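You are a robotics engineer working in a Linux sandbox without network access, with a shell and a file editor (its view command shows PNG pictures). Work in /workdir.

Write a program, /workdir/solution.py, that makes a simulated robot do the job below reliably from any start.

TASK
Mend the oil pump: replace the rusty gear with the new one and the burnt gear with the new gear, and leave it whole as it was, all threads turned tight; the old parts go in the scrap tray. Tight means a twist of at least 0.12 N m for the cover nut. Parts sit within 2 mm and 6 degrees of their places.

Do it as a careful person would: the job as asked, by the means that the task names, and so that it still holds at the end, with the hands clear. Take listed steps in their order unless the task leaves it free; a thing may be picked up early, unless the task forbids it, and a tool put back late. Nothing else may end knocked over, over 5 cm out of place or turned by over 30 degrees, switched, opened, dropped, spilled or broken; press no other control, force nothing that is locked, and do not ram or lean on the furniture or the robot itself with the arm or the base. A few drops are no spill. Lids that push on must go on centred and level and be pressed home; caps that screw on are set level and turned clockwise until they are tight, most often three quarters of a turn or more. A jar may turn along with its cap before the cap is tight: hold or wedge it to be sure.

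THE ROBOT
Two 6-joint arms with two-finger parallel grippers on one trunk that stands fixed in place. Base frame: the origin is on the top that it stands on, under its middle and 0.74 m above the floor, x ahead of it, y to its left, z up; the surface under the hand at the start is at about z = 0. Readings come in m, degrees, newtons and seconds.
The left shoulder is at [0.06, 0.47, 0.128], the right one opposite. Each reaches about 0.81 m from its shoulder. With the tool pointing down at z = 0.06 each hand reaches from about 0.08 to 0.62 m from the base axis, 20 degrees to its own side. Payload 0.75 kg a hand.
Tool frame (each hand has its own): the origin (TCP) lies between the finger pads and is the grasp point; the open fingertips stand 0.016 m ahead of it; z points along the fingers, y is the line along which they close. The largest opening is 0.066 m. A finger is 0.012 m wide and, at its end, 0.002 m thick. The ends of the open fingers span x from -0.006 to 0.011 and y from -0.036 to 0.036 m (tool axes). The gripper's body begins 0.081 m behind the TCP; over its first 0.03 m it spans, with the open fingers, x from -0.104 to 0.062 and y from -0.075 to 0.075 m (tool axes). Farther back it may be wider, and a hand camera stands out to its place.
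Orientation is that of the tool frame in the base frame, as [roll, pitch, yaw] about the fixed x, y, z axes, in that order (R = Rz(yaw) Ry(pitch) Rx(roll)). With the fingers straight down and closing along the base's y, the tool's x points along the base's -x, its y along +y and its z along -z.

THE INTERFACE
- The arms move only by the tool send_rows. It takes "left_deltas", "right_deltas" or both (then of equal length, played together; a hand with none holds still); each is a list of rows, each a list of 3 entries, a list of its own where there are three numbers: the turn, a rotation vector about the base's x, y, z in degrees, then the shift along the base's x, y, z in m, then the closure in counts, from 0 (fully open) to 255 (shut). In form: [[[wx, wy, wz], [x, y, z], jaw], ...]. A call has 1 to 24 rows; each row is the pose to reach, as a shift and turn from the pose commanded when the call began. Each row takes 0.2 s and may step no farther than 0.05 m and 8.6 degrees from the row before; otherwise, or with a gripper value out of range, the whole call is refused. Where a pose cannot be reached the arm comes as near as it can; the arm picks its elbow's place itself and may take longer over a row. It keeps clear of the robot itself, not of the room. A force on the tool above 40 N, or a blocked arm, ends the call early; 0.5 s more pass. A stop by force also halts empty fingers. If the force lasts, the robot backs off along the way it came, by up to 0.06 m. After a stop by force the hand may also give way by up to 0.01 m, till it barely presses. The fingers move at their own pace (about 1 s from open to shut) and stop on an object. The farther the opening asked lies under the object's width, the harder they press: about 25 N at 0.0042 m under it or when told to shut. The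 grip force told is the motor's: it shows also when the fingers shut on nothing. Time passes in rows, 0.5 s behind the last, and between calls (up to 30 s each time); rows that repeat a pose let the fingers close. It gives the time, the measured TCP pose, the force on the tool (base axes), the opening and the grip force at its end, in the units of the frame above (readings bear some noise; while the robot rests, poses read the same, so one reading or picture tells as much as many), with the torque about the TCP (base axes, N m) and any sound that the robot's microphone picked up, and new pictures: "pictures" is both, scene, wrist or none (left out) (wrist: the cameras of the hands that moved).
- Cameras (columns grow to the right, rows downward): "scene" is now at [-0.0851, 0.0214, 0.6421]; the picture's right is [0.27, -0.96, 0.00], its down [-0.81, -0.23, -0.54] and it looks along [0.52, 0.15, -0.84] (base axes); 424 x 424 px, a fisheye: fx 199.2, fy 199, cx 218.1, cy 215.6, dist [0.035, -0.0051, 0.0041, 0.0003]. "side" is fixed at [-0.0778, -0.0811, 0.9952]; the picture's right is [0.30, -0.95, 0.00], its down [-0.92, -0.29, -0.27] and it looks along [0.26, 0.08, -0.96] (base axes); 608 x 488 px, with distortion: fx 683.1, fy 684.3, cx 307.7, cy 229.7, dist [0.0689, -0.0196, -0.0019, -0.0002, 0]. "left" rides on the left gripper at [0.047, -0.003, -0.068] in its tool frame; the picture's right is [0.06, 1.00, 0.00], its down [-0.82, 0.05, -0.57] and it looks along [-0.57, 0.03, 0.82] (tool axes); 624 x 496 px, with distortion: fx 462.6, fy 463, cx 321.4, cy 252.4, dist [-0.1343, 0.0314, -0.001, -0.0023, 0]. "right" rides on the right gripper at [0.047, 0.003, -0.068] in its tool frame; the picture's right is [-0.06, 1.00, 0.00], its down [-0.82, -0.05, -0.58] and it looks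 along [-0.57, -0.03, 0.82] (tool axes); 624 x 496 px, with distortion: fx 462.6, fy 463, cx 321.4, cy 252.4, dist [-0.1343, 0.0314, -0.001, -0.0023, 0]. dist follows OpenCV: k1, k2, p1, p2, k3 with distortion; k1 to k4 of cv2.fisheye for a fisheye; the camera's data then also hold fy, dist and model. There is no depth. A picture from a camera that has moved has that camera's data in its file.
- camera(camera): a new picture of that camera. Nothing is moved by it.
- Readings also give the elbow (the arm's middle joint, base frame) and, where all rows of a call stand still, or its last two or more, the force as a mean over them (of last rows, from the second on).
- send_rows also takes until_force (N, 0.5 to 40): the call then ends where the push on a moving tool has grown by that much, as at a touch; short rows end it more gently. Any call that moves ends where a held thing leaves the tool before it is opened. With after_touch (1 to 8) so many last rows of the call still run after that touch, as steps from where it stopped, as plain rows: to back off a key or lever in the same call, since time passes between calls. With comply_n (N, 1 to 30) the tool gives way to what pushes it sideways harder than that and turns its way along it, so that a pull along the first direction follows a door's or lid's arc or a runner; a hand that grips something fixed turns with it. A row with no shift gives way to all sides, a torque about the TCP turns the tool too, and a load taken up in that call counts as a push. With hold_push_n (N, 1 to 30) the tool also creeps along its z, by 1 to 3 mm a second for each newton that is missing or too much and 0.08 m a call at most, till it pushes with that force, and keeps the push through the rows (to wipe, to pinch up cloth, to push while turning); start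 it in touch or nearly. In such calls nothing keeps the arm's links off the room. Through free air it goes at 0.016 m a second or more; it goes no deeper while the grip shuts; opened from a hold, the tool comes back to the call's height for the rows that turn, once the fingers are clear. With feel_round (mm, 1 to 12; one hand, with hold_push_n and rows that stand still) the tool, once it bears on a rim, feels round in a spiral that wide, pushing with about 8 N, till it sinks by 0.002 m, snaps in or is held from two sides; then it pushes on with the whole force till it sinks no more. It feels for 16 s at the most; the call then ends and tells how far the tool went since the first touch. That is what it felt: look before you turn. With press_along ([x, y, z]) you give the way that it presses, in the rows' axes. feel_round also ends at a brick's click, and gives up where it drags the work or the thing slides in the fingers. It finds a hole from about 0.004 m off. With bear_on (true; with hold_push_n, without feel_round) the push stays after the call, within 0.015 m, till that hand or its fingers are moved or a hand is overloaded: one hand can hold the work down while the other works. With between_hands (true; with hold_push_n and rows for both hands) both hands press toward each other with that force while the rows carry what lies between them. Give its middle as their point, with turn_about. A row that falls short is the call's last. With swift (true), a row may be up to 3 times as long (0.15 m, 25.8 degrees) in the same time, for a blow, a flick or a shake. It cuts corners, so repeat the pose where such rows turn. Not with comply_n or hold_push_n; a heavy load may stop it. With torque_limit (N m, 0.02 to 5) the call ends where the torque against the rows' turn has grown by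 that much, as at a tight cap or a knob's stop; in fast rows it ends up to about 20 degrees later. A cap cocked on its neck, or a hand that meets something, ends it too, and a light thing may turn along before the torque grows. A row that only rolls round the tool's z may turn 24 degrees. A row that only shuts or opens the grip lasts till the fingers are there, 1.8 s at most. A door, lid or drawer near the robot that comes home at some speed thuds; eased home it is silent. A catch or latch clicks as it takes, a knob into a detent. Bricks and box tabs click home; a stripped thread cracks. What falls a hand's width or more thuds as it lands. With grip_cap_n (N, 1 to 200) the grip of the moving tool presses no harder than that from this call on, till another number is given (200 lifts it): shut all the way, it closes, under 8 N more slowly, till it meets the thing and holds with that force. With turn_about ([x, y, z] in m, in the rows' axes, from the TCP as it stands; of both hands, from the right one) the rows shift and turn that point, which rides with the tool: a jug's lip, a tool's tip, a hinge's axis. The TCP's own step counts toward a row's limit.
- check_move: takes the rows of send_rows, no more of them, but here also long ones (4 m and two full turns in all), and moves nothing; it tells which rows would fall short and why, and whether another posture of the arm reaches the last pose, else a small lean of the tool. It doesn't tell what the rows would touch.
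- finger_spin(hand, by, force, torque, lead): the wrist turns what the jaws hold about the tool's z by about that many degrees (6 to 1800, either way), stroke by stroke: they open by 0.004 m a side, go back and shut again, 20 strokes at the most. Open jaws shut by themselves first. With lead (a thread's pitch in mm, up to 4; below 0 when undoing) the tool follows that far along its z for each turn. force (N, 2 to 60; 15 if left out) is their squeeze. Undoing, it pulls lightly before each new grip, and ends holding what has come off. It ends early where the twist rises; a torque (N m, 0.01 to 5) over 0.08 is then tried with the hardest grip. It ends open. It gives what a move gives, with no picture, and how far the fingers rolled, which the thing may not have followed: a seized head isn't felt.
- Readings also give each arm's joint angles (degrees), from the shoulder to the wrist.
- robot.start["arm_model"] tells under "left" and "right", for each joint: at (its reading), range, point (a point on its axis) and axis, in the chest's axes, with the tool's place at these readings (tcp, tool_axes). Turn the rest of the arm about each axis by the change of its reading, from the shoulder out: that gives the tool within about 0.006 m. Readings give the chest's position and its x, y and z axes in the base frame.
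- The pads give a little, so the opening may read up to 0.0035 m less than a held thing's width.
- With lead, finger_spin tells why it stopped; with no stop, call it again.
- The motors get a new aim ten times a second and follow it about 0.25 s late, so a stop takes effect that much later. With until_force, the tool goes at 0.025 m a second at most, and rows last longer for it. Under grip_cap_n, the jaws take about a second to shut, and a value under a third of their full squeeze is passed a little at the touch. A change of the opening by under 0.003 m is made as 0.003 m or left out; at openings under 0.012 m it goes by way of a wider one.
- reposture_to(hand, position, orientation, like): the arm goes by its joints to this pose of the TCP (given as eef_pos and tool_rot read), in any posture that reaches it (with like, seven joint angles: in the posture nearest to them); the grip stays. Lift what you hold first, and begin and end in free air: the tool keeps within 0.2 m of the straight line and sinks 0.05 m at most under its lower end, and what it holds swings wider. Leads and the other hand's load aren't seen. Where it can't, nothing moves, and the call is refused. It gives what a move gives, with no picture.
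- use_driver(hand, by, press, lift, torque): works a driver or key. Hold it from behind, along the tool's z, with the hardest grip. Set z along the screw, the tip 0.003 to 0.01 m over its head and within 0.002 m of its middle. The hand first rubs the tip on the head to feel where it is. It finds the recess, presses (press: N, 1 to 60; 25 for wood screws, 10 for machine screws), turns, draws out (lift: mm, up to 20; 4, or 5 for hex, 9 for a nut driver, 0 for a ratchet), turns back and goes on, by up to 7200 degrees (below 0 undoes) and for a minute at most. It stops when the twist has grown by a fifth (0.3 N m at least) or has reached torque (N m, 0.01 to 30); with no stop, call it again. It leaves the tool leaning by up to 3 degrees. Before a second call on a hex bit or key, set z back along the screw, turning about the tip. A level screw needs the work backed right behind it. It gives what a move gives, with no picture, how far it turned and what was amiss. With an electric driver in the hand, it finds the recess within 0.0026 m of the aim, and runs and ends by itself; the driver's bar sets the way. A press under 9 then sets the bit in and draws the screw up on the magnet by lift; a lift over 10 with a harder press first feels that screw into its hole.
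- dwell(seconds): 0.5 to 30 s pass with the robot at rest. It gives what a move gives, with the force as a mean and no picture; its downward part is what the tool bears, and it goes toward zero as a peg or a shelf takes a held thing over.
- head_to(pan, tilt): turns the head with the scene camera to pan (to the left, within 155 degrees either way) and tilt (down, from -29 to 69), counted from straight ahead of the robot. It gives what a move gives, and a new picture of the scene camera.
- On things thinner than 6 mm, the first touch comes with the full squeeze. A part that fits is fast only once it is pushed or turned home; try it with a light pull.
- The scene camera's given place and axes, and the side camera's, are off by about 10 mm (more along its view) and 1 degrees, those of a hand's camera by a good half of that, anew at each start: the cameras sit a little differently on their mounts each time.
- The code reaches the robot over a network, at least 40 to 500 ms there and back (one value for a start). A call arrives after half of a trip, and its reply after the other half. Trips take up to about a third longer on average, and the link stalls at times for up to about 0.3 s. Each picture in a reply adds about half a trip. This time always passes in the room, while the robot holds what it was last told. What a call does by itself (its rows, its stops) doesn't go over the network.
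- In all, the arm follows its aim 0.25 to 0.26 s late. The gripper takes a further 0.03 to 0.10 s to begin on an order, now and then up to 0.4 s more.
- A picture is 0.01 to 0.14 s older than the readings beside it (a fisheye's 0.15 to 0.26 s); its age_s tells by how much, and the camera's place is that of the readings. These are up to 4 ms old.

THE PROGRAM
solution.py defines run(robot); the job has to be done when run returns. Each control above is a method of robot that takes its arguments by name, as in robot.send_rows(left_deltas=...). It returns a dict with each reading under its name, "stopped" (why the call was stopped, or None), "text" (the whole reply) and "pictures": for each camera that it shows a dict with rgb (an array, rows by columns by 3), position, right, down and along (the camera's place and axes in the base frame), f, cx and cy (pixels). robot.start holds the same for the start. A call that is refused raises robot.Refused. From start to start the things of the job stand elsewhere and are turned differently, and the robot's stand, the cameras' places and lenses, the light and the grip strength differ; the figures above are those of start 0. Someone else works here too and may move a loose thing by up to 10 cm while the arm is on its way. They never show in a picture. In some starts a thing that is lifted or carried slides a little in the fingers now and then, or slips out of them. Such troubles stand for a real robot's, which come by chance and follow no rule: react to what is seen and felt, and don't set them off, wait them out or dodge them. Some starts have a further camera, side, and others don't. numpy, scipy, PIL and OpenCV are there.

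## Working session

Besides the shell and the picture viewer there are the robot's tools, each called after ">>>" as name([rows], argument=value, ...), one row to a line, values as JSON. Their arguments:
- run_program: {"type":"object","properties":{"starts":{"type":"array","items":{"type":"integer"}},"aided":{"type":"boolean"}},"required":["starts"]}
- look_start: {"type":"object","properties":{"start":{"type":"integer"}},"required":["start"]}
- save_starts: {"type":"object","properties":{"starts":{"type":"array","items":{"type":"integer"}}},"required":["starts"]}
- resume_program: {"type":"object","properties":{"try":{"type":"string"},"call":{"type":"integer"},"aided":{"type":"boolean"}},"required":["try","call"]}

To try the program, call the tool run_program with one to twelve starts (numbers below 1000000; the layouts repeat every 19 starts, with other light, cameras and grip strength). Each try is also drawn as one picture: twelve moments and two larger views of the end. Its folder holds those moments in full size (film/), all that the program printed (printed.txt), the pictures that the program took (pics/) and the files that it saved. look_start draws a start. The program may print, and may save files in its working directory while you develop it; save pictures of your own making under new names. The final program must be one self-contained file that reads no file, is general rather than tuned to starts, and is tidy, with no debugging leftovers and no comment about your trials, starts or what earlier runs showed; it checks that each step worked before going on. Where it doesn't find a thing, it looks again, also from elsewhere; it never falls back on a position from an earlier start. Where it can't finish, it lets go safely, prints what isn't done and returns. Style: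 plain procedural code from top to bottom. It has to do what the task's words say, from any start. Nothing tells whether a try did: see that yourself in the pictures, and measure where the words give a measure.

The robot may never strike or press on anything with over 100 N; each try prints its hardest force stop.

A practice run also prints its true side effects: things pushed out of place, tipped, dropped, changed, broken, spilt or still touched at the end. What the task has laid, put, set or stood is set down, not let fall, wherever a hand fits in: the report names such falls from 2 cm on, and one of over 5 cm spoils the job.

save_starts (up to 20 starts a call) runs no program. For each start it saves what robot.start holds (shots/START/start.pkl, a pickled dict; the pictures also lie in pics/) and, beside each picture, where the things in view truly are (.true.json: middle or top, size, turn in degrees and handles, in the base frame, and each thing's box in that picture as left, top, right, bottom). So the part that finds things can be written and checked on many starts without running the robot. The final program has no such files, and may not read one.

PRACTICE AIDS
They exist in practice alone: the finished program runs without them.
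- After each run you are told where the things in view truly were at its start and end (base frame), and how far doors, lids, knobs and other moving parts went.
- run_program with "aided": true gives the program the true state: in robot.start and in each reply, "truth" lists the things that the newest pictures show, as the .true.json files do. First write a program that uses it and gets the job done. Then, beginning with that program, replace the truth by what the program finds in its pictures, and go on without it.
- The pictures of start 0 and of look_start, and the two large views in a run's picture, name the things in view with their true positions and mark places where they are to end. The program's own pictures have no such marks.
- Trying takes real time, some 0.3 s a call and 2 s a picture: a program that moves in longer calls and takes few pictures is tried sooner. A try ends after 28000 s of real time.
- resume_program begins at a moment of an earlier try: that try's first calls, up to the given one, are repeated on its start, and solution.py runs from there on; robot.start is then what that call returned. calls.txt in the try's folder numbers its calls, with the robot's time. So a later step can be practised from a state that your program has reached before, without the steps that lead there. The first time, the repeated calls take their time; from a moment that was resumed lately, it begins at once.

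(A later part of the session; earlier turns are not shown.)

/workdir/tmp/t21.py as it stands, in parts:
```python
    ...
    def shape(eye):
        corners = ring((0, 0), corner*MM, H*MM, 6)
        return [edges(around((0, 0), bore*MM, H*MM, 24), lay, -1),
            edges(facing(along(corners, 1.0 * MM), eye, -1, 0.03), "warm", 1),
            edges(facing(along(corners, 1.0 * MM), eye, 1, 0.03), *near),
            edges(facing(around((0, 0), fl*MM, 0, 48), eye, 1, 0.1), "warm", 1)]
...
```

```bash
cd /workdir && sed -n 1720,2031p solution.py
```

```text
def turn_nut(arm, nut, angle):
    """Shuts the fingers on a nut on its stud and turns it counter-clockwise by the angle."""
    if arm["asked"]:
        turned = send(arm, [idle(arm), idle(arm), rolled(idle(arm), angle)], [arm["asked"], 0, 0])
    else:
        turned = send(arm, [rolled(arm["aim"], angle)])
    if not (turned and gripping(arm, NUT)):
        nut["fitted"] = False
        raise Stuck(f"the fingers are not on the {nut['name']}")
    nut["pose"][2, 3] = np.clip(nut["pose"][2, 3] + LEAD * angle, COVER_TOP, NUT_FREE)


def reach_nut(arm, goal):
    """Brings the open fingers round a nut on its stud: from above, or by rolling back if they are there."""
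    if np.linalg.norm(miss_at(arm, goal, TIP * Z)) > 8 * MM:
        set_gap(arm, NUT["opening"])
        travel(arm, shifted(goal, HOVER * Z))
        return dive(arm, goal, 12 * MM, TIP * Z)
    back = rolled(idle(arm), arm["q"][5] - joints_near(arm, goal, arm["q"])[5])
    send(arm, [idle(arm)] * 3 + [back], [arm["asked"]] * 2 + [NUT["opening"]] * 2)
    if np.linalg.norm(miss_at(arm, goal, TIP * Z)) > 1.8 * MM:
        settle(arm, goal, 1.2 * MM)


def unscrew(job, nut):
    """Turns a nut off its stud and lifts it."""
    arm = job["arm"]
    begin, stroke = nut_strokes(arm, nut, nut["pose"])
    grip = inverse(nut["pose"]) @ begin
    for _ in range(round(MOST_TURN / stroke)):
        reach_nut(arm, nut["pose"] @ grip)
        turn_nut(arm, nut, stroke)
        if nut["pose"][2, 3] > NUT_FREE - 0.5 * MM:
            held = inverse(tool_at(arm)) @ pose(nut["pose"][:3, 3], tool_at(arm)[:3, :3] @ grip[:3, :3].T)
            if comes_free(arm):
                note_held(job, nut, tool_at(arm) @ held)
                lift(arm, 0, 25 * MM)
                return check_hold(job)
    raise Stuck(f"the {nut['name']} does not come off")


def start_nut(job, nut):
    """Sets the held nut on its stud and turns it until the thread has caught."""
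    arm = job["arm"]
    loose = shifted(nut["seat"], (NUT_FREE - COVER_TOP) * Z)
    begin, stroke = nut_strokes(arm, nut, loose)
    end = hand_pose(begin[:3, 3], hand_yaw(begin) + stroke)
    for _ in range(4):
        travel(arm, shifted(end, 25 * MM * Z))
        if not held_well(job):
            raise Stuck(f"the {nut['name']} has slid in the fingers")
        dive(arm, shifted(end, loose[:3, 3] - apply(end, nut["held"][:3, 3])), 5 * MM, nut["held"][:3, 3])
        sink(arm, 4 * MM)
        if measure_hold(job) and np.hypot(*difference(tool_at(arm) @ nut["held"], loose)[:2]) < 2.2 * MM:
            frame = flat_pose(*loose[:2, 3], NUT_FREE - LEAD * stroke, yaw_of(tool_at(arm) @ nut["held"]))
            send(arm, [rolled(arm["aim"], -stroke)])
            caught = not comes_free(arm)
            check_hold(job)
            if caught:
                release(job)
                return note_part(arm, nut, frame, True)
        lift(arm, 16 * MM, 20 * MM)
    raise Stuck(f"the {nut['name']} does not catch its thread")


def tighten(job, nut, doubt):
    """Runs a nut down in long strokes, and in short steps near its seat, until the twist rises or the flats slip.

    doubt: by how much the nut may be lower than noted."""
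    arm = job["arm"]
    begin, stroke = nut_strokes(arm, nut, nut["pose"])
    grip, running = inverse(nut["pose"]) @ hand_pose(begin[:3, 3], hand_yaw(begin) + stroke), []
    for _ in range(round(MOST_TURN / stroke)):
        reach_nut(arm, nut["pose"] @ grip)
        rest, narrowest = stroke, np.inf
        while rest > 1 * DEG:
            to_go = (nut["pose"][2, 3] - doubt - COVER_TOP) / LEAD
            step = np.clip(to_go - 30 * DEG, 5 * DEG, rest)
            turn_nut(arm, nut, -step)
            rest, narrowest = rest - step, min(narrowest, arm["gap"])
            rise = twist(arm) - np.median(running[:15] or [0.08])
            running.append(twist(arm))
            if rise > TIGHT or rise > TIGHT / 2 and arm["gap"] > narrowest + 0.6 * MM:
                if to_go - step > 360 * DEG:
                    unscrew(job, nut)
                    raise Stuck(f"the {nut['name']} binds above its seat")
                set_gap(arm, NUT["opening"])
                note_part(arm, nut, nut["pose"], True)
                return rise_clear(arm)
    nut["fitted"] = False
    raise Stuck(f"the {nut['name']} does not get tight")


# ---------------------------------------------------------------- the gears and the cover

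def tell_gears_apart(job):
    """Notes the seats of the old gears in the open pump: the rusty one is the redder."""
    arm, pump, found = job["arm"], job["pump"], []
    views = look_at_seat(arm, GEAR, pump @ flat_pose(0, 0, GEAR_FOOT))
    for side in (1, -1):
        seat = pump @ flat_pose(0, side * GEAR_APART / 2, GEAR_FOOT)
        frame = seated_pose(views, GEAR, seat) if views else None
        if frame is None:
            raise Stuck("the old gears are not to be seen in the pump")
        red, blue = np.median(sample(tints(views[0]), project(views[0], apply(seat, ring((0, 0), 11 * MM, GEAR_FACE)))[None])[0], 0)
        found.append((red - blue, flat_pose(*seat[:3, 3], yaw_of(frame))))
    for old, new, (_, seat) in zip(job["old"], job["new"], sorted(found, key=lambda entry: -entry[0])):
        old["seat"] = new["seat"] = seat
        note_part(arm, old, seat, True)


def mesh(job, gear):
    """Turns a gear's seat so that its teeth fall between those of the gear beside it."""
    pump, beside = job["pump"], next(other["seat"] for other in job["new"] if other is not gear)
    views = look_at_seat(job["arm"], GEAR, pump @ flat_pose(0, 0, GEAR_FOOT))
    frame = seated_pose(views, GEAR, beside) if views else None
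    if frame is not None:
        gear["seat"] = flat_pose(*gear["seat"][:3, 3], TOOTH / 2 + 2 * yaw_of(pump) - yaw_of(frame))


def insert(job):
    """Lowers the held gear or cover into its seat, lets it settle and looks that it is home."""
    arm, part, depth = job["arm"], job["holding"], 20 * MM
    seats = [part["seat"] @ flat_pose(0, 0, 0, spin) for spin in np.arange(0, 359 * DEG, part["kind"]["period"])]
    goal = approach(arm, [(seat @ inverse(part["held"]), 0.0) for seat in seats], part["kind"]["opening"], depth + 22 * MM)
    if goal is None:
        raise Stuck(f"there is no room to fit the {part['name']}")
    seat = goal @ part["held"]
    for _ in range(3):
        if not held_well(job):
            raise Stuck(f"the {part['name']} has slid in the fingers")
        goal = seat @ inverse(part["held"])
        dive(arm, shifted(goal, (depth - 4 * MM) * Z), 8 * MM, apply(part["held"], 10 * MM * Z))
        height = lower(arm, goal, 15)
        check_hold(job)
        if height < 14 * MM:
            release(job)
            rise_clear(arm)
            if seen_at_seat(arm, part) and part["fitted"]:
                return
            break
        lift(arm, 10 * MM, 22 * MM)
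    raise Stuck(f"the {part['name']} does not go home")


def scrap(job, gear, end):
    """Takes an old gear to one end (1 or -1) of the scrap tray."""
    arm = job["arm"]
    if job["holding"] is not gear:
        if not gear["fitted"]:
            if in_tray(job, gear):
                return
            locate(job, gear)
        take(job, gear)
    options = []
    for along_tray, across, swivel, lean in itertools.product((36 * end, 20 * end, 0), (-12, 0, 12), (-20, 0, 20), (39, 48, 57)):
        spot = apply(job["tray"], [along_tray * MM, across * MM, TRAY_FLOOR])
        yaw = np.arctan2(*(spot - SHOULDER)[1::-1]) + swivel * DEG
        options.append((resting_tool(gear, spot, yaw, lean * DEG), (36 - abs(along_tray)) / 8 + abs(across) / 20 + (lean - 39) / 15))
    goal = approach(arm, options, GEAR["opening"], HOVER, ["tray"])
    if goal is None:
        raise Stuck("the scrap tray is out of reach")
    check_hold(job)
    if not tray_in_place(job):
        note_tray(job, [])
        raise Stuck("the scrap tray has moved")
    go(arm, shifted(goal, 14 * MM * Z), 2.5 * MM)
    lower(arm, goal)
    release(job)
    rise_clear(arm)
    if not in_tray(job, gear):
        raise Stuck(f"the {gear['name']} is not to be seen in the tray")


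def fit_gear(job, gear):
    if job["holding"] is None:
        mesh(job, gear)
    pick_up(job, gear)
    if not gear["fitted"]:
        insert(job)


def fit_cover(job, cover):
    pick_up(job, cover)
    if not cover["fitted"]:
        insert(job)


def fit_nut(job, nut):
    if not nut["fitted"]:
        pick_up(job, nut)
    if nut["fitted"]:
        return tighten(job, nut, 2 * MM)
    start_nut(job, nut)
    tighten(job, nut, 0)


def take_off(job, part):
    """Takes a nut or the cover off the pump and sets it on the mat."""
    if job["holding"] is not part:
        if not part["fitted"]:
            locate(job, part)
        if not raised(part["kind"], middle_of(part)):
            return
        if part["fitted"] and part["kind"] is NUT:
            unscrew(job, part)
        else:
            take(job, part)
    set_down(job)


# ---------------------------------------------------------------- the job

def clear_the_view(job):
    """Draws both hands back from over the bench."""
    right, left = job["arm"], make_arm(job["arm"]["robot"], "left")
    take_reading(left, right["reply"])
    tuck(left)
    take_reading(right, left["reply"])
    tuck(right)


def look_over_bench(job):
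    """Finds the things on the bench, and calibrates the arm against the pump."""
    arm = job["arm"]
    leaflet = find_leaflet(arm["robot"])
    if leaflet is not None:
        arm["room"]["leaflet"] = solid(apply(leaflet, LEAFLET), 25 * MM)
    pump, views = find_pump(arm)
    note_pump_bulk(arm, pump, BOSS_TOP)
    pump, closer = calibrate_at_pump(arm, pump)
    note_pump_bulk(arm, pump, BOSS_TOP)
    job["pump"], views = pump, [place_view(arm, view) for view in views + closer]
    if leaflet is not None:
        note_leaflet(arm, leaflet, views)
    note_tray(job, views)
    note_bench(job, views)
    note_pump_bulk(arm, pump, COVER_FOOT)
    for part, place in zip((job["cover"], *job["nuts"]), [(0, 0, COVER_FOOT), *np.c_[STUDS, np.full(3, COVER_TOP)]]):
        part["seat"] = pump @ flat_pose(*place)
        note_part(arm, part, part["seat"], True)


def recover(job):
    """After a mishap: notes where a lost part will have landed, and brings the hand up into free air."""
    arm, part = job["arm"], job["holding"]
    relax(arm)
    if part is not None and slipped_out(job):
        x, y, z = apply(tool_at(arm) @ part["held"], part["kind"]["middle"] * Z)
        below = [thing for name, thing in arm["room"].items() if name in ("cover", "pump", "plate")]
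        level = next((height for height in np.arange(z, 0, -MM) if any(outside(thing, [x, y, height]) < 0 for thing in below)), 0.0)
        job["holding"], arm["load"] = None, NO_LOAD
        note_part(arm, part, flat_pose(x, y, level))
    if job["holding"] is None and arm["asked"] < NUT["opening"]:
        set_gap(arm, max(arm["gap"] + 8 * MM, NUT["opening"]))
    if clearance(arm, arm["q"]) < ROOMY:
        lift(arm, 16 * MM, HOVER)


def persist(job, step, *details):
    """Does a step, and takes it up again after a mishap; False if it could not be done."""
    for attempt in range(8):
        try:
            if attempt:
                recover(job)
            step(job, *details)
            return True
        except (Stuck, ValueError, job["arm"]["robot"].Refused) as trouble:
            print(f"Trouble: {trouble}.")
    return False


def let_go(job):
    """Sets down whatever the hand still holds."""
    recover(job)
    if job["holding"] is not None:
        set_down(job)


def draw_back(job):
    travel(job["arm"], polar_pose(0, 0.2, 0.24))


def make_job(robot):
    return dict(arm=make_arm(robot, "right"), lumps={}, holding=None, cover=make_part("cover", COVER),
                nuts=[make_part(f"nut {number}", NUT) for number in (1, 2, 3)],
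                old=[make_part("rusty gear", RUSTY_GEAR), make_part("burnt gear", BURNT_GEAR)],
                new=[make_part(f"new gear {number}", GEAR) for number in (1, 2)])


def steps_of(job):
    steps = [("draw the hands back", clear_the_view), ("find the things on the bench", look_over_bench)]
    steps += [(f"take off the {part['name']}", take_off, part) for part in (*job["nuts"], job["cover"])]
    steps += [("tell the old gears apart", tell_gears_apart)]
    for old, new, end in zip(job["old"], job["new"], (1, -1)):
        steps += [(f"put the {old['name']} in the scrap tray", scrap, old, end), (f"fit the {new['name']}", fit_gear, new)]
    steps += [("fit the cover", fit_cover, job["cover"])]
    return steps + [(f"fit and tighten the {nut['name']}", fit_nut, nut) for nut in job["nuts"]]


def run(robot):
    job, undone, blocked = make_job(robot), [], False
    for label, step, *details in steps_of(job):
        if blocked or not persist(job, step, *details):
            undone.append(label)
            blocked = blocked or step is not scrap or details[0]["fitted"]
            persist(job, let_go)
    persist(job, draw_back)
    print("Not done: " + "; ".join(undone) + "." if undone else "The pump is mended.")
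```

>>> run_program(starts=[100,106,102,103,104,105])

```text
start 100: the program ran to its end; ended at 1364 s after 929 calls; force stops 0; side effects: none; picture: runs/031_start100/film.png
truly, at the start (base frame, m): new gear middle [0.149, -0.127, 0.026], turned 156.0 degrees; new gear middle [0.472, -0.271, 0.026], turned 108.0 degrees; pump cover middle [0.236, -0.07, 0.061], turned -90.0 degrees; cover nut middle [0.2, -0.023, 0.063], turned -90.0 degrees; cover nut middle [0.2, -0.117, 0.063], turned -90.0 degrees; cover nut middle [0.272, -0.07, 0.063], turned -90.0 degrees; scrap tray top [0.176, 0.165, 0.004], turned -115.0 degrees; leaflet middle [0.472, -0.002, 0.133], turned -84.0 degrees; gear rack middle [0.295, -0.29, 0.01], turned -90.0 degrees; scrap tray middle [0.176, 0.165, 0.014], turned -115.0 degrees; spanner middle [0.5, -0.47, 0.004], turned -30.0 degrees
truly, at the end (base frame, m): new gear middle [0.23, -0.088, 0.042], turned -179.0 degrees; new gear middle [0.23, -0.051, 0.042], turned -90.0 degrees; pump cover middle [0.237, -0.069, 0.061], turned -90.0 degrees; cover nut middle [0.2, -0.023, 0.063], turned 28.0 degrees; cover nut middle [0.2, -0.117, 0.063], turned -96.0 degrees; cover nut middle [0.272, -0.07, 0.063], turned 28.0 degrees; rusty gear middle [0.193, 0.208, 0.027], turned -171.0 degrees; burnt gear middle [0.158, 0.145, 0.027], turned -62.0 degrees; scrap tray top [0.176, 0.165, 0.004], turned -115.0 degrees; gear rack middle [0.295, -0.29, 0.01], turned -90.0 degrees; spanner middle [0.5, -0.47, 0.004], turned -30.0 degrees; scrap tray middle [0.176, 0.165, 0.014], turned -115.0 degrees
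The pump is mended.

start 106: the program ran to its end; ended at 1733 s after 1170 calls; force stops 0; side effects: none; picture: runs/031_start106/film.png
truly, at the start (base frame, m): new gear middle [0.362, -0.227, 0.026], turned -136.0 degrees; new gear middle [0.171, -0.221, 0.026], turned 122.0 degrees; pump cover middle [0.186, -0.02, 0.061], turned -90.0 degrees; cover nut middle [0.15, 0.027, 0.063], turned -90.0 degrees; cover nut middle [0.15, -0.067, 0.063], turned -90.0 degrees; cover nut middle [0.222, -0.02, 0.063], turned -90.0 degrees; scrap tray top [0.093, 0.22, 0.004], turned -68.0 degrees; leaflet middle [0.383, 0.07, 0.133], turned -84.0 degrees; gear rack middle [0.245, -0.24, 0.01], turned -90.0 degrees; spanner middle [0.45, -0.42, 0.004], turned -30.0 degrees; scrap tray middle [0.093, 0.22, 0.014], turned -68.0 degrees
truly, at the end (base frame, m): new gear middle [0.18, -0.038, 0.042], turned -145.0 degrees; new gear middle [0.18, -0.002, 0.042], turned -163.0 degrees; pump cover middle [0.185, -0.021, 0.061], turned -90.0 degrees; cover nut middle [0.15, 0.027, 0.063], turned -37.0 degrees; cover nut middle [0.15, -0.067, 0.063], turned -34.0 degrees; cover nut middle [0.222, -0.02, 0.063], turned 27.0 degrees; rusty gear middle [0.081, 0.267, 0.027], turned -126.0 degrees; burnt gear middle [0.102, 0.187, 0.027], turned -27.0 degrees; scrap tray top [0.093, 0.22, 0.004], turned -68.0 degrees; spanner middle [0.45, -0.42, 0.004], turned -30.0 degrees; gear rack middle [0.245, -0.24, 0.01], turned -90.0 degrees; scrap tray middle [0.093, 0.22, 0.014], turned -68.0 degrees; leaflet middle [0.383, 0.07, 0.133], turned -84.0 degrees
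Trouble: stopped in row 1 (right hand): the held thing left the tool; the commanded pose is now the measured one.
The pump is mended.

start 102: the program ran to its end; ended at 1450 s after 1040 calls; force stops 0; side effects: none; picture: runs/031_start102/film.png
truly, at the start (base frame, m): new gear middle [0.169, -0.223, 0.026], turned -173.0 degrees; new gear middle [0.529, -0.205, 0.026], turned 162.0 degrees; pump cover middle [0.286, -0.02, 0.061], turned -90.0 degrees; cover nut middle [0.25, 0.027, 0.063], turned -90.0 degrees; cover nut middle [0.25, -0.067, 0.063], turned -90.0 degrees; cover nut middle [0.322, -0.02, 0.063], turned -90.0 degrees; scrap tray top [0.259, 0.198, 0.004], turned -55.0 degrees; leaflet middle [0.538, 0.065, 0.133], turned -79.0 degrees; gear rack middle [0.345, -0.24, 0.01], turned -90.0 degrees; scrap tray middle [0.259, 0.198, 0.014], turned -55.0 degrees; spanner middle [0.55, -0.42, 0.004], turned -30.0 degrees
truly, at the end (base frame, m): new gear middle [0.28, -0.038, 0.042], turned 179.0 degrees; new gear middle [0.28, -0.002, 0.042], turned -16.0 degrees; pump cover middle [0.287, -0.019, 0.061], turned -90.0 degrees; cover nut middle [0.25, 0.027, 0.063], turned 28.0 degrees; cover nut middle [0.25, -0.067, 0.063], turned -96.0 degrees; cover nut middle [0.322, -0.02, 0.063], turned 148.0 degrees; rusty gear middle [0.24, 0.248, 0.027], turned -160.0 degrees; burnt gear middle [0.282, 0.179, 0.027], turned -94.0 degrees; scrap tray top [0.259, 0.198, 0.004], turned -55.0 degrees; gear rack middle [0.345, -0.24, 0.01], turned -90.0 degrees; scrap tray middle [0.259, 0.198, 0.014], turned -55.0 degrees; spanner middle [0.55, -0.42, 0.004], turned -30.0 degrees
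The pump is mended.

start 103: the program ran to its end; ended at 1357 s after 1002 calls; force stops 0; side effects: none; picture: runs/031_start103/film.png
truly, at the start (base frame, m): new gear middle [0.078, -0.342, 0.026], turned -149.0 degrees; new gear middle [0.16, -0.298, 0.026], turned 150.0 degrees; pump cover middle [0.186, -0.07, 0.061], turned -90.0 degrees; cover nut middle [0.15, -0.023, 0.063], turned -90.0 degrees; cover nut middle [0.15, -0.117, 0.063], turned -90.0 degrees; cover nut middle [0.222, -0.07, 0.063], turned -90.0 degrees; scrap tray top [0.198, 0.153, 0.004], turned -104.0 degrees; spanner middle [0.45, -0.47, 0.004], turned -30.0 degrees; gear rack middle [0.245, -0.29, 0.01], turned -90.0 degrees; leaflet middle [0.431, -0.17, 0.133], turned -97.0 degrees; scrap tray middle [0.198, 0.153, 0.014], turned -104.0 degrees
truly, at the end (base frame, m): new gear middle [0.18, -0.088, 0.042], turned -138.0 degrees; new gear middle [0.18, -0.052, 0.042], turned -167.0 degrees; pump cover middle [0.187, -0.069, 0.061], turned -90.0 degrees; cover nut middle [0.15, -0.023, 0.063], turned 28.0 degrees; cover nut middle [0.15, -0.117, 0.063], turned 144.0 degrees; cover nut middle [0.222, -0.07, 0.063], turned -94.0 degrees; rusty gear middle [0.21, 0.195, 0.027], turned -136.0 degrees; burnt gear middle [0.188, 0.128, 0.027], turned -32.0 degrees; scrap tray top [0.198, 0.153, 0.004], turned -104.0 degrees; gear rack middle [0.245, -0.29, 0.01], turned -90.0 degrees; spanner middle [0.45, -0.47, 0.004], turned -30.0 degrees; leaflet middle [0.431, -0.17, 0.133], turned -97.0 degrees; scrap tray middle [0.198, 0.153, 0.014], turned -104.0 degrees
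The pump is mended.

start 104: the program ran to its end; ended at 1411 s after 982 calls; force stops 0; side effects: none; picture: runs/031_start104/film.png
truly, at the start (base frame, m): new gear middle [0.121, -0.111, 0.026], turned -49.0 degrees; new gear middle [0.296, -0.277, 0.026], turned 179.0 degrees; pump cover middle [0.336, -0.07, 0.061], turned -90.0 degrees; cover nut middle [0.3, -0.023, 0.063], turned -90.0 degrees; cover nut middle [0.3, -0.117, 0.063], turned -90.0 degrees; cover nut middle [0.372, -0.07, 0.063], turned -90.0 degrees; scrap tray top [0.32, 0.171, 0.004], turned -54.0 degrees; scrap tray middle [0.32, 0.171, 0.014], turned -54.0 degrees; gear rack middle [0.395, -0.29, 0.01], turned -90.0 degrees; leaflet middle [0.619, -0.042, 0.133], turned -89.0 degrees
truly, at the end (base frame, m): new gear middle [0.33, -0.088, 0.042], turned -73.0 degrees; new gear middle [0.33, -0.052, 0.042], turned 91.0 degrees; pump cover middle [0.336, -0.069, 0.061], turned -90.0 degrees; cover nut middle [0.3, -0.023, 0.063], turned 28.0 degrees; cover nut middle [0.3, -0.117, 0.063], turned -96.0 degrees; cover nut middle [0.372, -0.07, 0.063], turned -93.0 degrees; rusty gear middle [0.295, 0.202, 0.027], turned -156.0 degrees; burnt gear middle [0.339, 0.154, 0.027], turned -48.0 degrees; scrap tray top [0.32, 0.171, 0.004], turned -54.0 degrees; gear rack middle [0.395, -0.29, 0.01], turned -90.0 degrees; scrap tray middle [0.32, 0.171, 0.014], turned -54.0 degrees; spanner middle [0.6, -0.47, 0.004], turned -30.0 degrees
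The pump is mended.

start 105: the program ran to its end; ended at 1892 s after 969 calls; force stops 0; side effects: none; picture: runs/031_start105/film.png
truly, at the start (base frame, m): new gear middle [0.063, -0.12, 0.026], turned 162.0 degrees; new gear middle [0.467, -0.298, 0.026], turned 169.0 degrees; pump cover middle [0.236, -0.07, 0.061], turned -90.0 degrees; cover nut middle [0.2, -0.023, 0.063], turned -90.0 degrees; cover nut middle [0.2, -0.117, 0.063], turned -90.0 degrees; cover nut middle [0.272, -0.07, 0.063], turned -90.0 degrees; scrap tray top [0.278, 0.182, 0.004], turned -104.0 degrees; leaflet middle [0.508, -0.017, 0.133], turned -94.0 degrees; gear rack middle [0.295, -0.29, 0.01], turned -90.0 degrees; scrap tray middle [0.278, 0.182, 0.014], turned -104.0 degrees; spanner middle [0.5, -0.47, 0.004], turned -30.0 degrees
truly, at the end (base frame, m): new gear middle [0.23, -0.088, 0.042], turned 143.0 degrees; new gear middle [0.23, -0.052, 0.042], turned -19.0 degrees; pump cover middle [0.237, -0.071, 0.061], turned -90.0 degrees; cover nut middle [0.2, -0.023, 0.063], turned 28.0 degrees; cover nut middle [0.2, -0.117, 0.063], turned 84.0 degrees; cover nut middle [0.272, -0.07, 0.063], turned -95.0 degrees; rusty gear middle [0.295, 0.225, 0.027], turned -136.0 degrees; burnt gear middle [0.271, 0.153, 0.027], turned -32.0 degrees; scrap tray top [0.278, 0.182, 0.004], turned -104.0 degrees; gear rack middle [0.295, -0.29, 0.01], turned -90.0 degrees; spanner middle [0.5, -0.47, 0.004], turned -30.0 degrees; scrap tray middle [0.278, 0.182, 0.014], turned -104.0 degrees
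The pump is mended.
```

View /workdir/runs/031_start106/film.png

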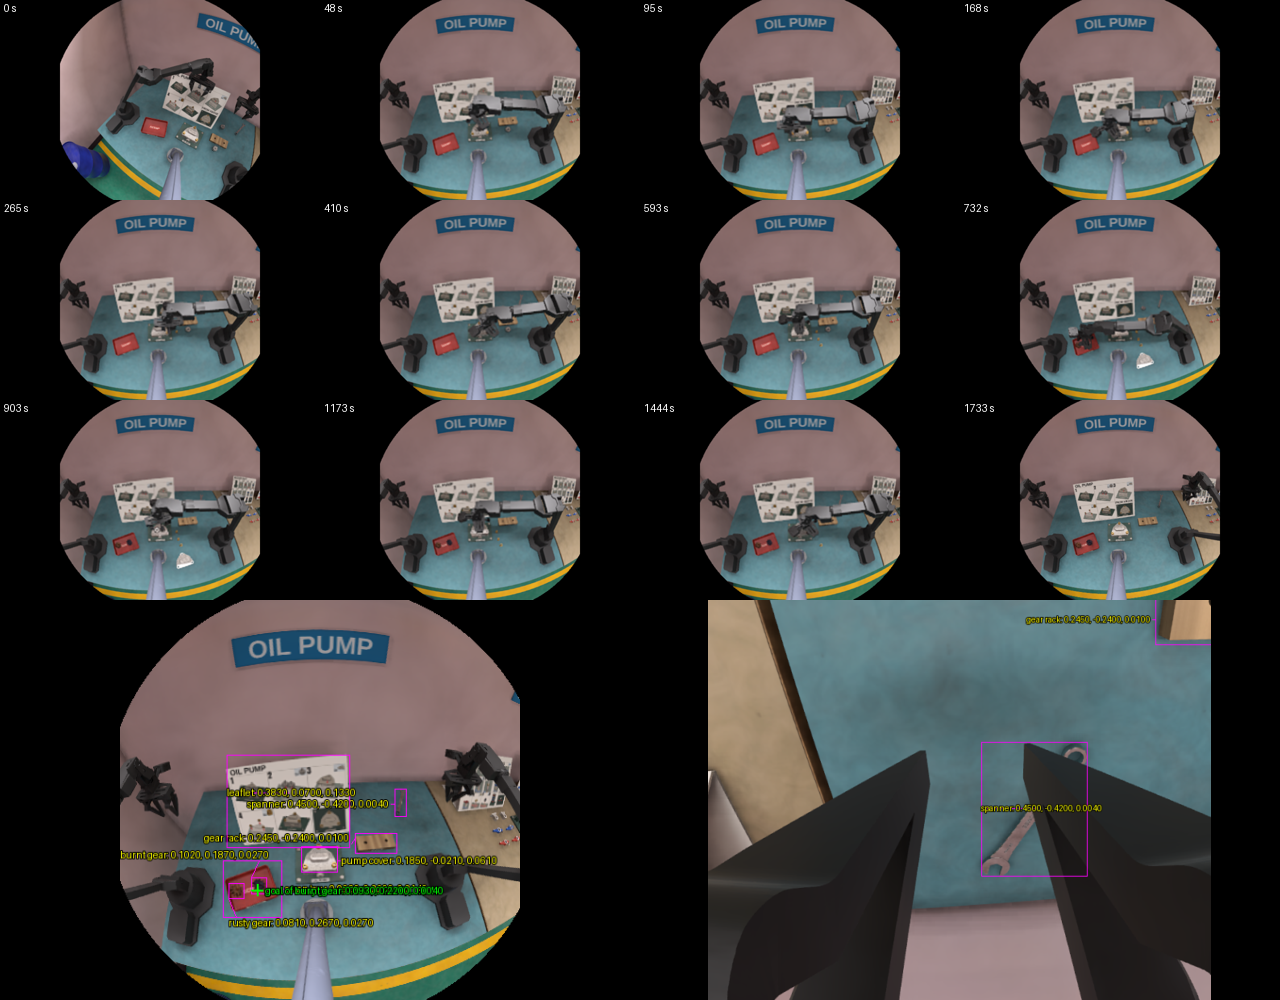

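```bash
cd /workdir; ls runs/031_start106; ls runs/031_start106/pics | wc -l; grep -n -i "left the tool" runs/031_start106/calls.txt | cut -c1-300; head -3 runs/031_start106/calls.txt | cut -c1-300; cat tools/calls.py
```

```text
calls.txt
film
film.png
pics
printed.txt
solution.py
206
1 1.5 s reposture_to
2 4.8 s send_rows
3 6.1 s reposture_to
import sys
args=sys.argv[1:]
exec(open('/workdir/tools/fric.py').read().replace("if __name__=='__main__':","if False:"))
arm,S=series(args[0]); 
try: A=check(args[0],'s1')['arm']; arm['offsets'],arm['rise']=A['offsets'],A['rise']
except Exception: pass
for s in S:
    if int(args[1])<=s['i']<=int(args[2]):
        t=tool_at(arm,s['q'])
        print(s['i'],'n%d'%s['n'],'tip',(apply(t,TIP*Z)*1e3).round(1),'daim',((s['aim']-s['prev'])/DEG).round(1),'lag',((s['aim']-s['q'])/DEG).round(1),'F',s['F'],'g%.1f'%(s['gap']*1e3))
```

```bash
cd /workdir && ls runs/031_start106/pics | grep png | tr '\n' ' ' | cut -c1-2500; echo; cat runs/031_start106/pics/$(ls runs/031_start106/pics | grep json | tail -1) | cut -c1-600; grep -v "send_rows$" runs/031_start106/calls.txt | grep -v check_move | head -30
```

```text
000_left.png 000_right.png 000_scene.png 000_side.png 006_scene.png 009_right.png 013_right.png 016_right.png 020_right.png 023_right.png 027_right.png 030_right.png 034_right.png 037_right.png 041_right.png 045_right.png 048_right.png 052_right.png 055_right.png 059_right.png 062_right.png 066_right.png 069_right.png 073_right.png 077_right.png 1024_right.png 1027_right.png 1031_right.png 1043_right.png 1047_right.png 1063_right.png 1128_right.png 1131_right.png 1135_right.png 1150_right.png 1154_right.png 1179_right.png 189_right.png 303_right.png 396_right.png 437_right.png 440_right.png 474_right.png 490_right.png 493_right.png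 524_right.png 546_right.png 549_right.png 552_right.png 555_right.png 558_right.png 562_right.png 574_right.png 579_right.png 633_right.png 636_right.png 666_right.png 683_right.png 687_right.png 690_right.png 694_right.png 697_right.png 700_right.png 703_right.png 706_right.png 709_right.png 712_right.png 715_right.png 718_right.png 722_right.png 725_right.png 728_right.png 731_right.png 734_right.png 737_right.png 740_right.png 744_right.png 748_right.png 751_right.png 756_right.png 760_right.png 764_right.png 776_right.png 790_right.png 794_right.png 798_right.png 806_right.png 810_right.png 834_right.png 837_right.png 842_right.png 845_right.png 849_right.png 860_right.png 864_right.png 917_right.png 920_right.png 923_right.png 926_right.png 930_right.png 944_right.png 948_right.png 965_right.png 

{"position": [0.1699, -0.013, 0.155], "right": [-0.8754, -0.482, -0.0357], "down": [-0.41, 0.7013, 0.5832], "along": [-0.256, 0.5251, -0.8116], "f": 462.6, "cx": 321.4, "cy": 252.4, "fy": 463.0, "dist": [-0.1343, 0.0314, -0.001, -0.0023, 0], "model": "radial", "age_s": 0.04}
1 1.5 s reposture_to
3 6.1 s reposture_to
5 10.1 s head_to
387 612.4 s reposture_to
```

```bash
cd /workdir && cat > tools/pm.py <<'EOF'
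import sys,cv2,glob,os,numpy as np
run,a,b=sys.argv[1],int(sys.argv[2]),int(sys.argv[3]); cols=int(sys.argv[4]) if len(sys.argv)>4 else 4; sc=float(sys.argv[5]) if len(sys.argv)>5 else 0.5
fs=sorted((int(os.path.basename(f).split('_')[0]),f) for f in glob.glob(f'/workdir/runs/{run}/pics/*_right.png'))
ims=[]
for n,f in fs:
    if a<=n<=b:
        im=cv2.resize(cv2.imread(f),None,fx=sc,fy=sc,interpolation=cv2.INTER_AREA); cv2.putText(im,str(n),(4,16),0,0.55,(0,255,255),2); ims.append(im)
while len(ims)%cols: ims.append(np.zeros_like(ims[0]))
cv2.imwrite('/workdir/tmp/a.png',np.vstack([np.hstack(ims[i:i+cols]) for i in range(0,len(ims),cols)]))
EOF
python tools/pm.py 031_start106 189 562 4 0.5; sed -n '375,400p' runs/031_start106/calls.txt | tr '\n' ';'
```

```text
375 597.8 s send_rows;376 599.7 s send_rows;377 600.5 s send_rows;378 601.5 s send_rows;379 602.4 s send_rows;380 603.3 s send_rows;381 604.1 s send_rows;382 605.3 s send_rows;383 606.2 s send_rows;384 608.1 s send_rows;385 608.4 s check_move;386 611.5 s send_rows;387 612.4 s reposture_to;388 614.5 s send_rows;389 615.4 s send_rows;390 615.8 s check_move;391 620.5 s send_rows;392 621.4 s send_rows;393 623.4 s send_rows;394 623.7 s check_move;395 626.0 s send_rows;396 626.9 s send_rows;397 627.8 s send_rows;398 628.7 s send_rows;399 629.7 s send_rows;400 630.6 s send_rows;
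```

View /workdir/tmp/a.png

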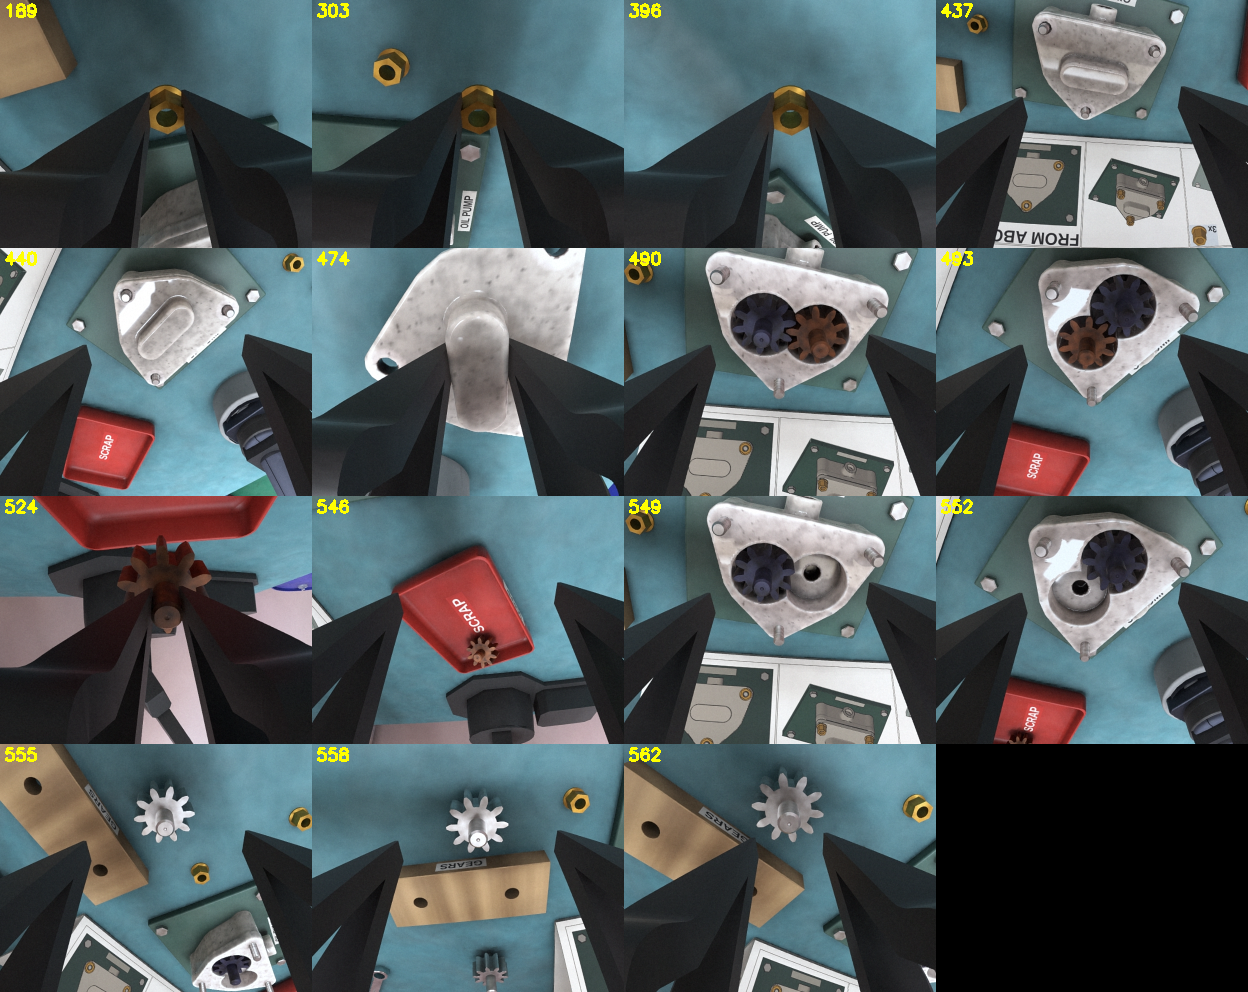

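```bash
cd /workdir && awk '{print $1,$2,$4}' runs/031_start106/calls.txt | awk '{printf "%s:%s:%s ", $1,$2,substr($3,1,1)} NR%12==0{print ""}' | sed -n '26,38p'; ls runs/031_start106/film; python tools/pm.py 031_start106 574 864 6 0.33
```

```text
301:478.3:s 302:481.1:s 303:483.9:s 304:486.6:s 305:489.3:s 306:492.0:s 307:494.5:s 308:497.2:s 309:499.8:s 310:502.4:s 311:505.0:s 312:507.7:s 
313:508.6:s 314:509.5:s 315:510.4:s 316:512.9:s 317:515.6:s 318:518.3:s 319:521.2:s 320:523.7:s 321:526.5:s 322:529.0:s 323:531.7:s 324:534.6:s 
325:537.3:s 326:539.8:s 327:540.9:s 328:543.6:s 329:544.5:s 330:545.4:s 331:546.4:s 332:547.2:s 333:548.2:s 334:549.1:s 335:551.6:s 336:552.7:s 
337:553.8:s 338:556.5:s 339:559.0:s 340:560.1:s 341:561.2:s 342:562.3:s 343:563.5:s 344:564.6:s 345:565.5:s 346:566.0:c 347:569.3:s 348:570.6:s 
349:571.5:s 350:572.5:s 351:573.4:s 352:574.3:s 353:575.2:s 354:576.1:s 355:577.0:s 356:578.0:s 357:578.9:s 358:580.8:s 359:581.8:s 360:583.6:s 
361:583.8:c 362:586.0:s 363:586.9:s 364:587.8:s 365:588.8:s 366:589.7:s 367:590.6:s 368:591.5:s 369:592.4:s 370:593.3:s 371:594.2:s 372:595.1:s 
373:596.0:s 374:596.9:s 375:597.8:s 376:599.7:s 377:600.5:s 378:601.5:s 379:602.4:s 380:603.3:s 381:604.1:s 382:605.3:s 383:606.2:s 384:608.1:s 
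385:608.4:c 386:611.5:s 387:612.4:r 388:614.5:s 389:615.4:s 390:615.8:c 391:620.5:s 392:621.4:s 393:623.4:s 394:623.7:c 395:626.0:s 396:626.9:s 
397:627.8:s 398:628.7:s 399:629.7:s 400:630.6:s 401:631.5:s 402:632.4:s 403:633.3:s 404:634.2:s 405:635.1:s 406:636.0:s 407:636.9:s 408:637.9:s 
409:638.8:s 410:640.6:s 411:641.7:s 412:642.6:s 413:643.5:s 414:644.5:s 415:645.4:s 416:646.3:s 417:647.2:s 418:648.1:s 419:649.0:s 420:649.9:s 
421:651.0:s 422:651.6:c 423:653.6:s 424:655.7:s 425:656.5:s 426:657.6:s 427:658.5:s 428:659.4:s 429:660.3:s 430:661.3:s 431:662.2:s 432:663.1:s 
433:664.0:s 434:665.8:s 435:666.8:s 436:667.3:c 437:670.6:s 438:673.1:s 439:675.0:s 440:675.9:s 441:676.2:c 442:680.8:s 443:681.7:s 444:686.1:s 
445:686.8:c 446:688.1:s 447:689.0:s 448:689.9:s 449:690.9:s 450:691.8:s 451:692.7:s 452:693.6:s 453:694.5:s 454:695.4:s 455:696.4:s 456:697.2:s 
00_0s.png
01_48s.png
02_95s.png
03_168s.png
04_265s.png
05_410s.png
06_593s.png
07_732s.png
08_903s.png
09_1173s.png
10_1444s.png
11_1733s.png
```

View /workdir/tmp/a.png

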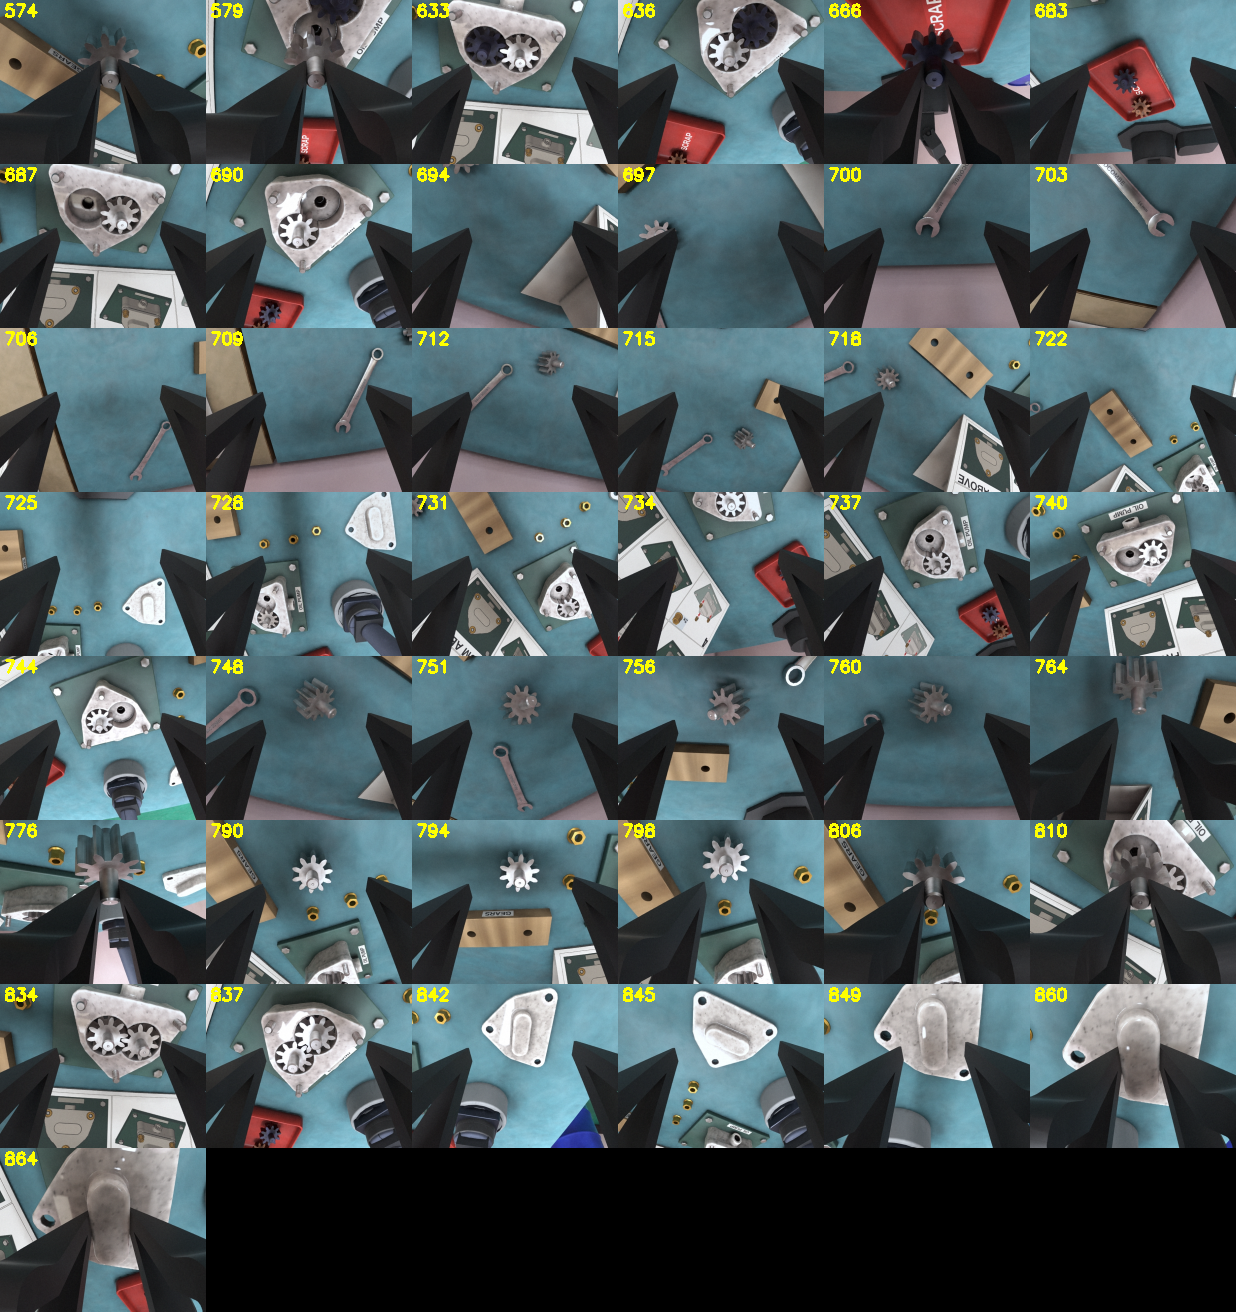

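```bash
cd /workdir
cat > tools/ends.py <<'EOF'
import sys,cv2,glob,os,numpy as np
ims=[]
for d in sorted(glob.glob(f'/workdir/runs/{sys.argv[1]}_start*')):
    if not os.path.exists(d+'/film.png'): continue
    im=cv2.imread(d+'/film.png')[720:960,150:490]; im=cv2.resize(im,None,fx=1.3,fy=1.3,interpolation=cv2.INTER_CUBIC)
    f=sorted(glob.glob(d+'/film/*.png'))[-1]; s=cv2.imread(f); h,w=s.shape[:2]
    s=cv2.resize(s[int(h*.33):int(h*.88),int(w*.12):int(w*.9)],(im.shape[1],im.shape[0]),interpolation=cv2.INTER_CUBIC)
    cv2.putText(s,os.path.basename(d),(4,16),0,0.55,(0,255,255),2); ims.append(s)
while len(ims)%3: ims.append(np.zeros_like(ims[0]))
cv2.imwrite('/workdir/tmp/a.png',np.vstack([np.hstack(ims[i:i+3]) for i in range(0,len(ims),3)]))
EOF
python tools/ends.py 031
```

```text
(no output)
```

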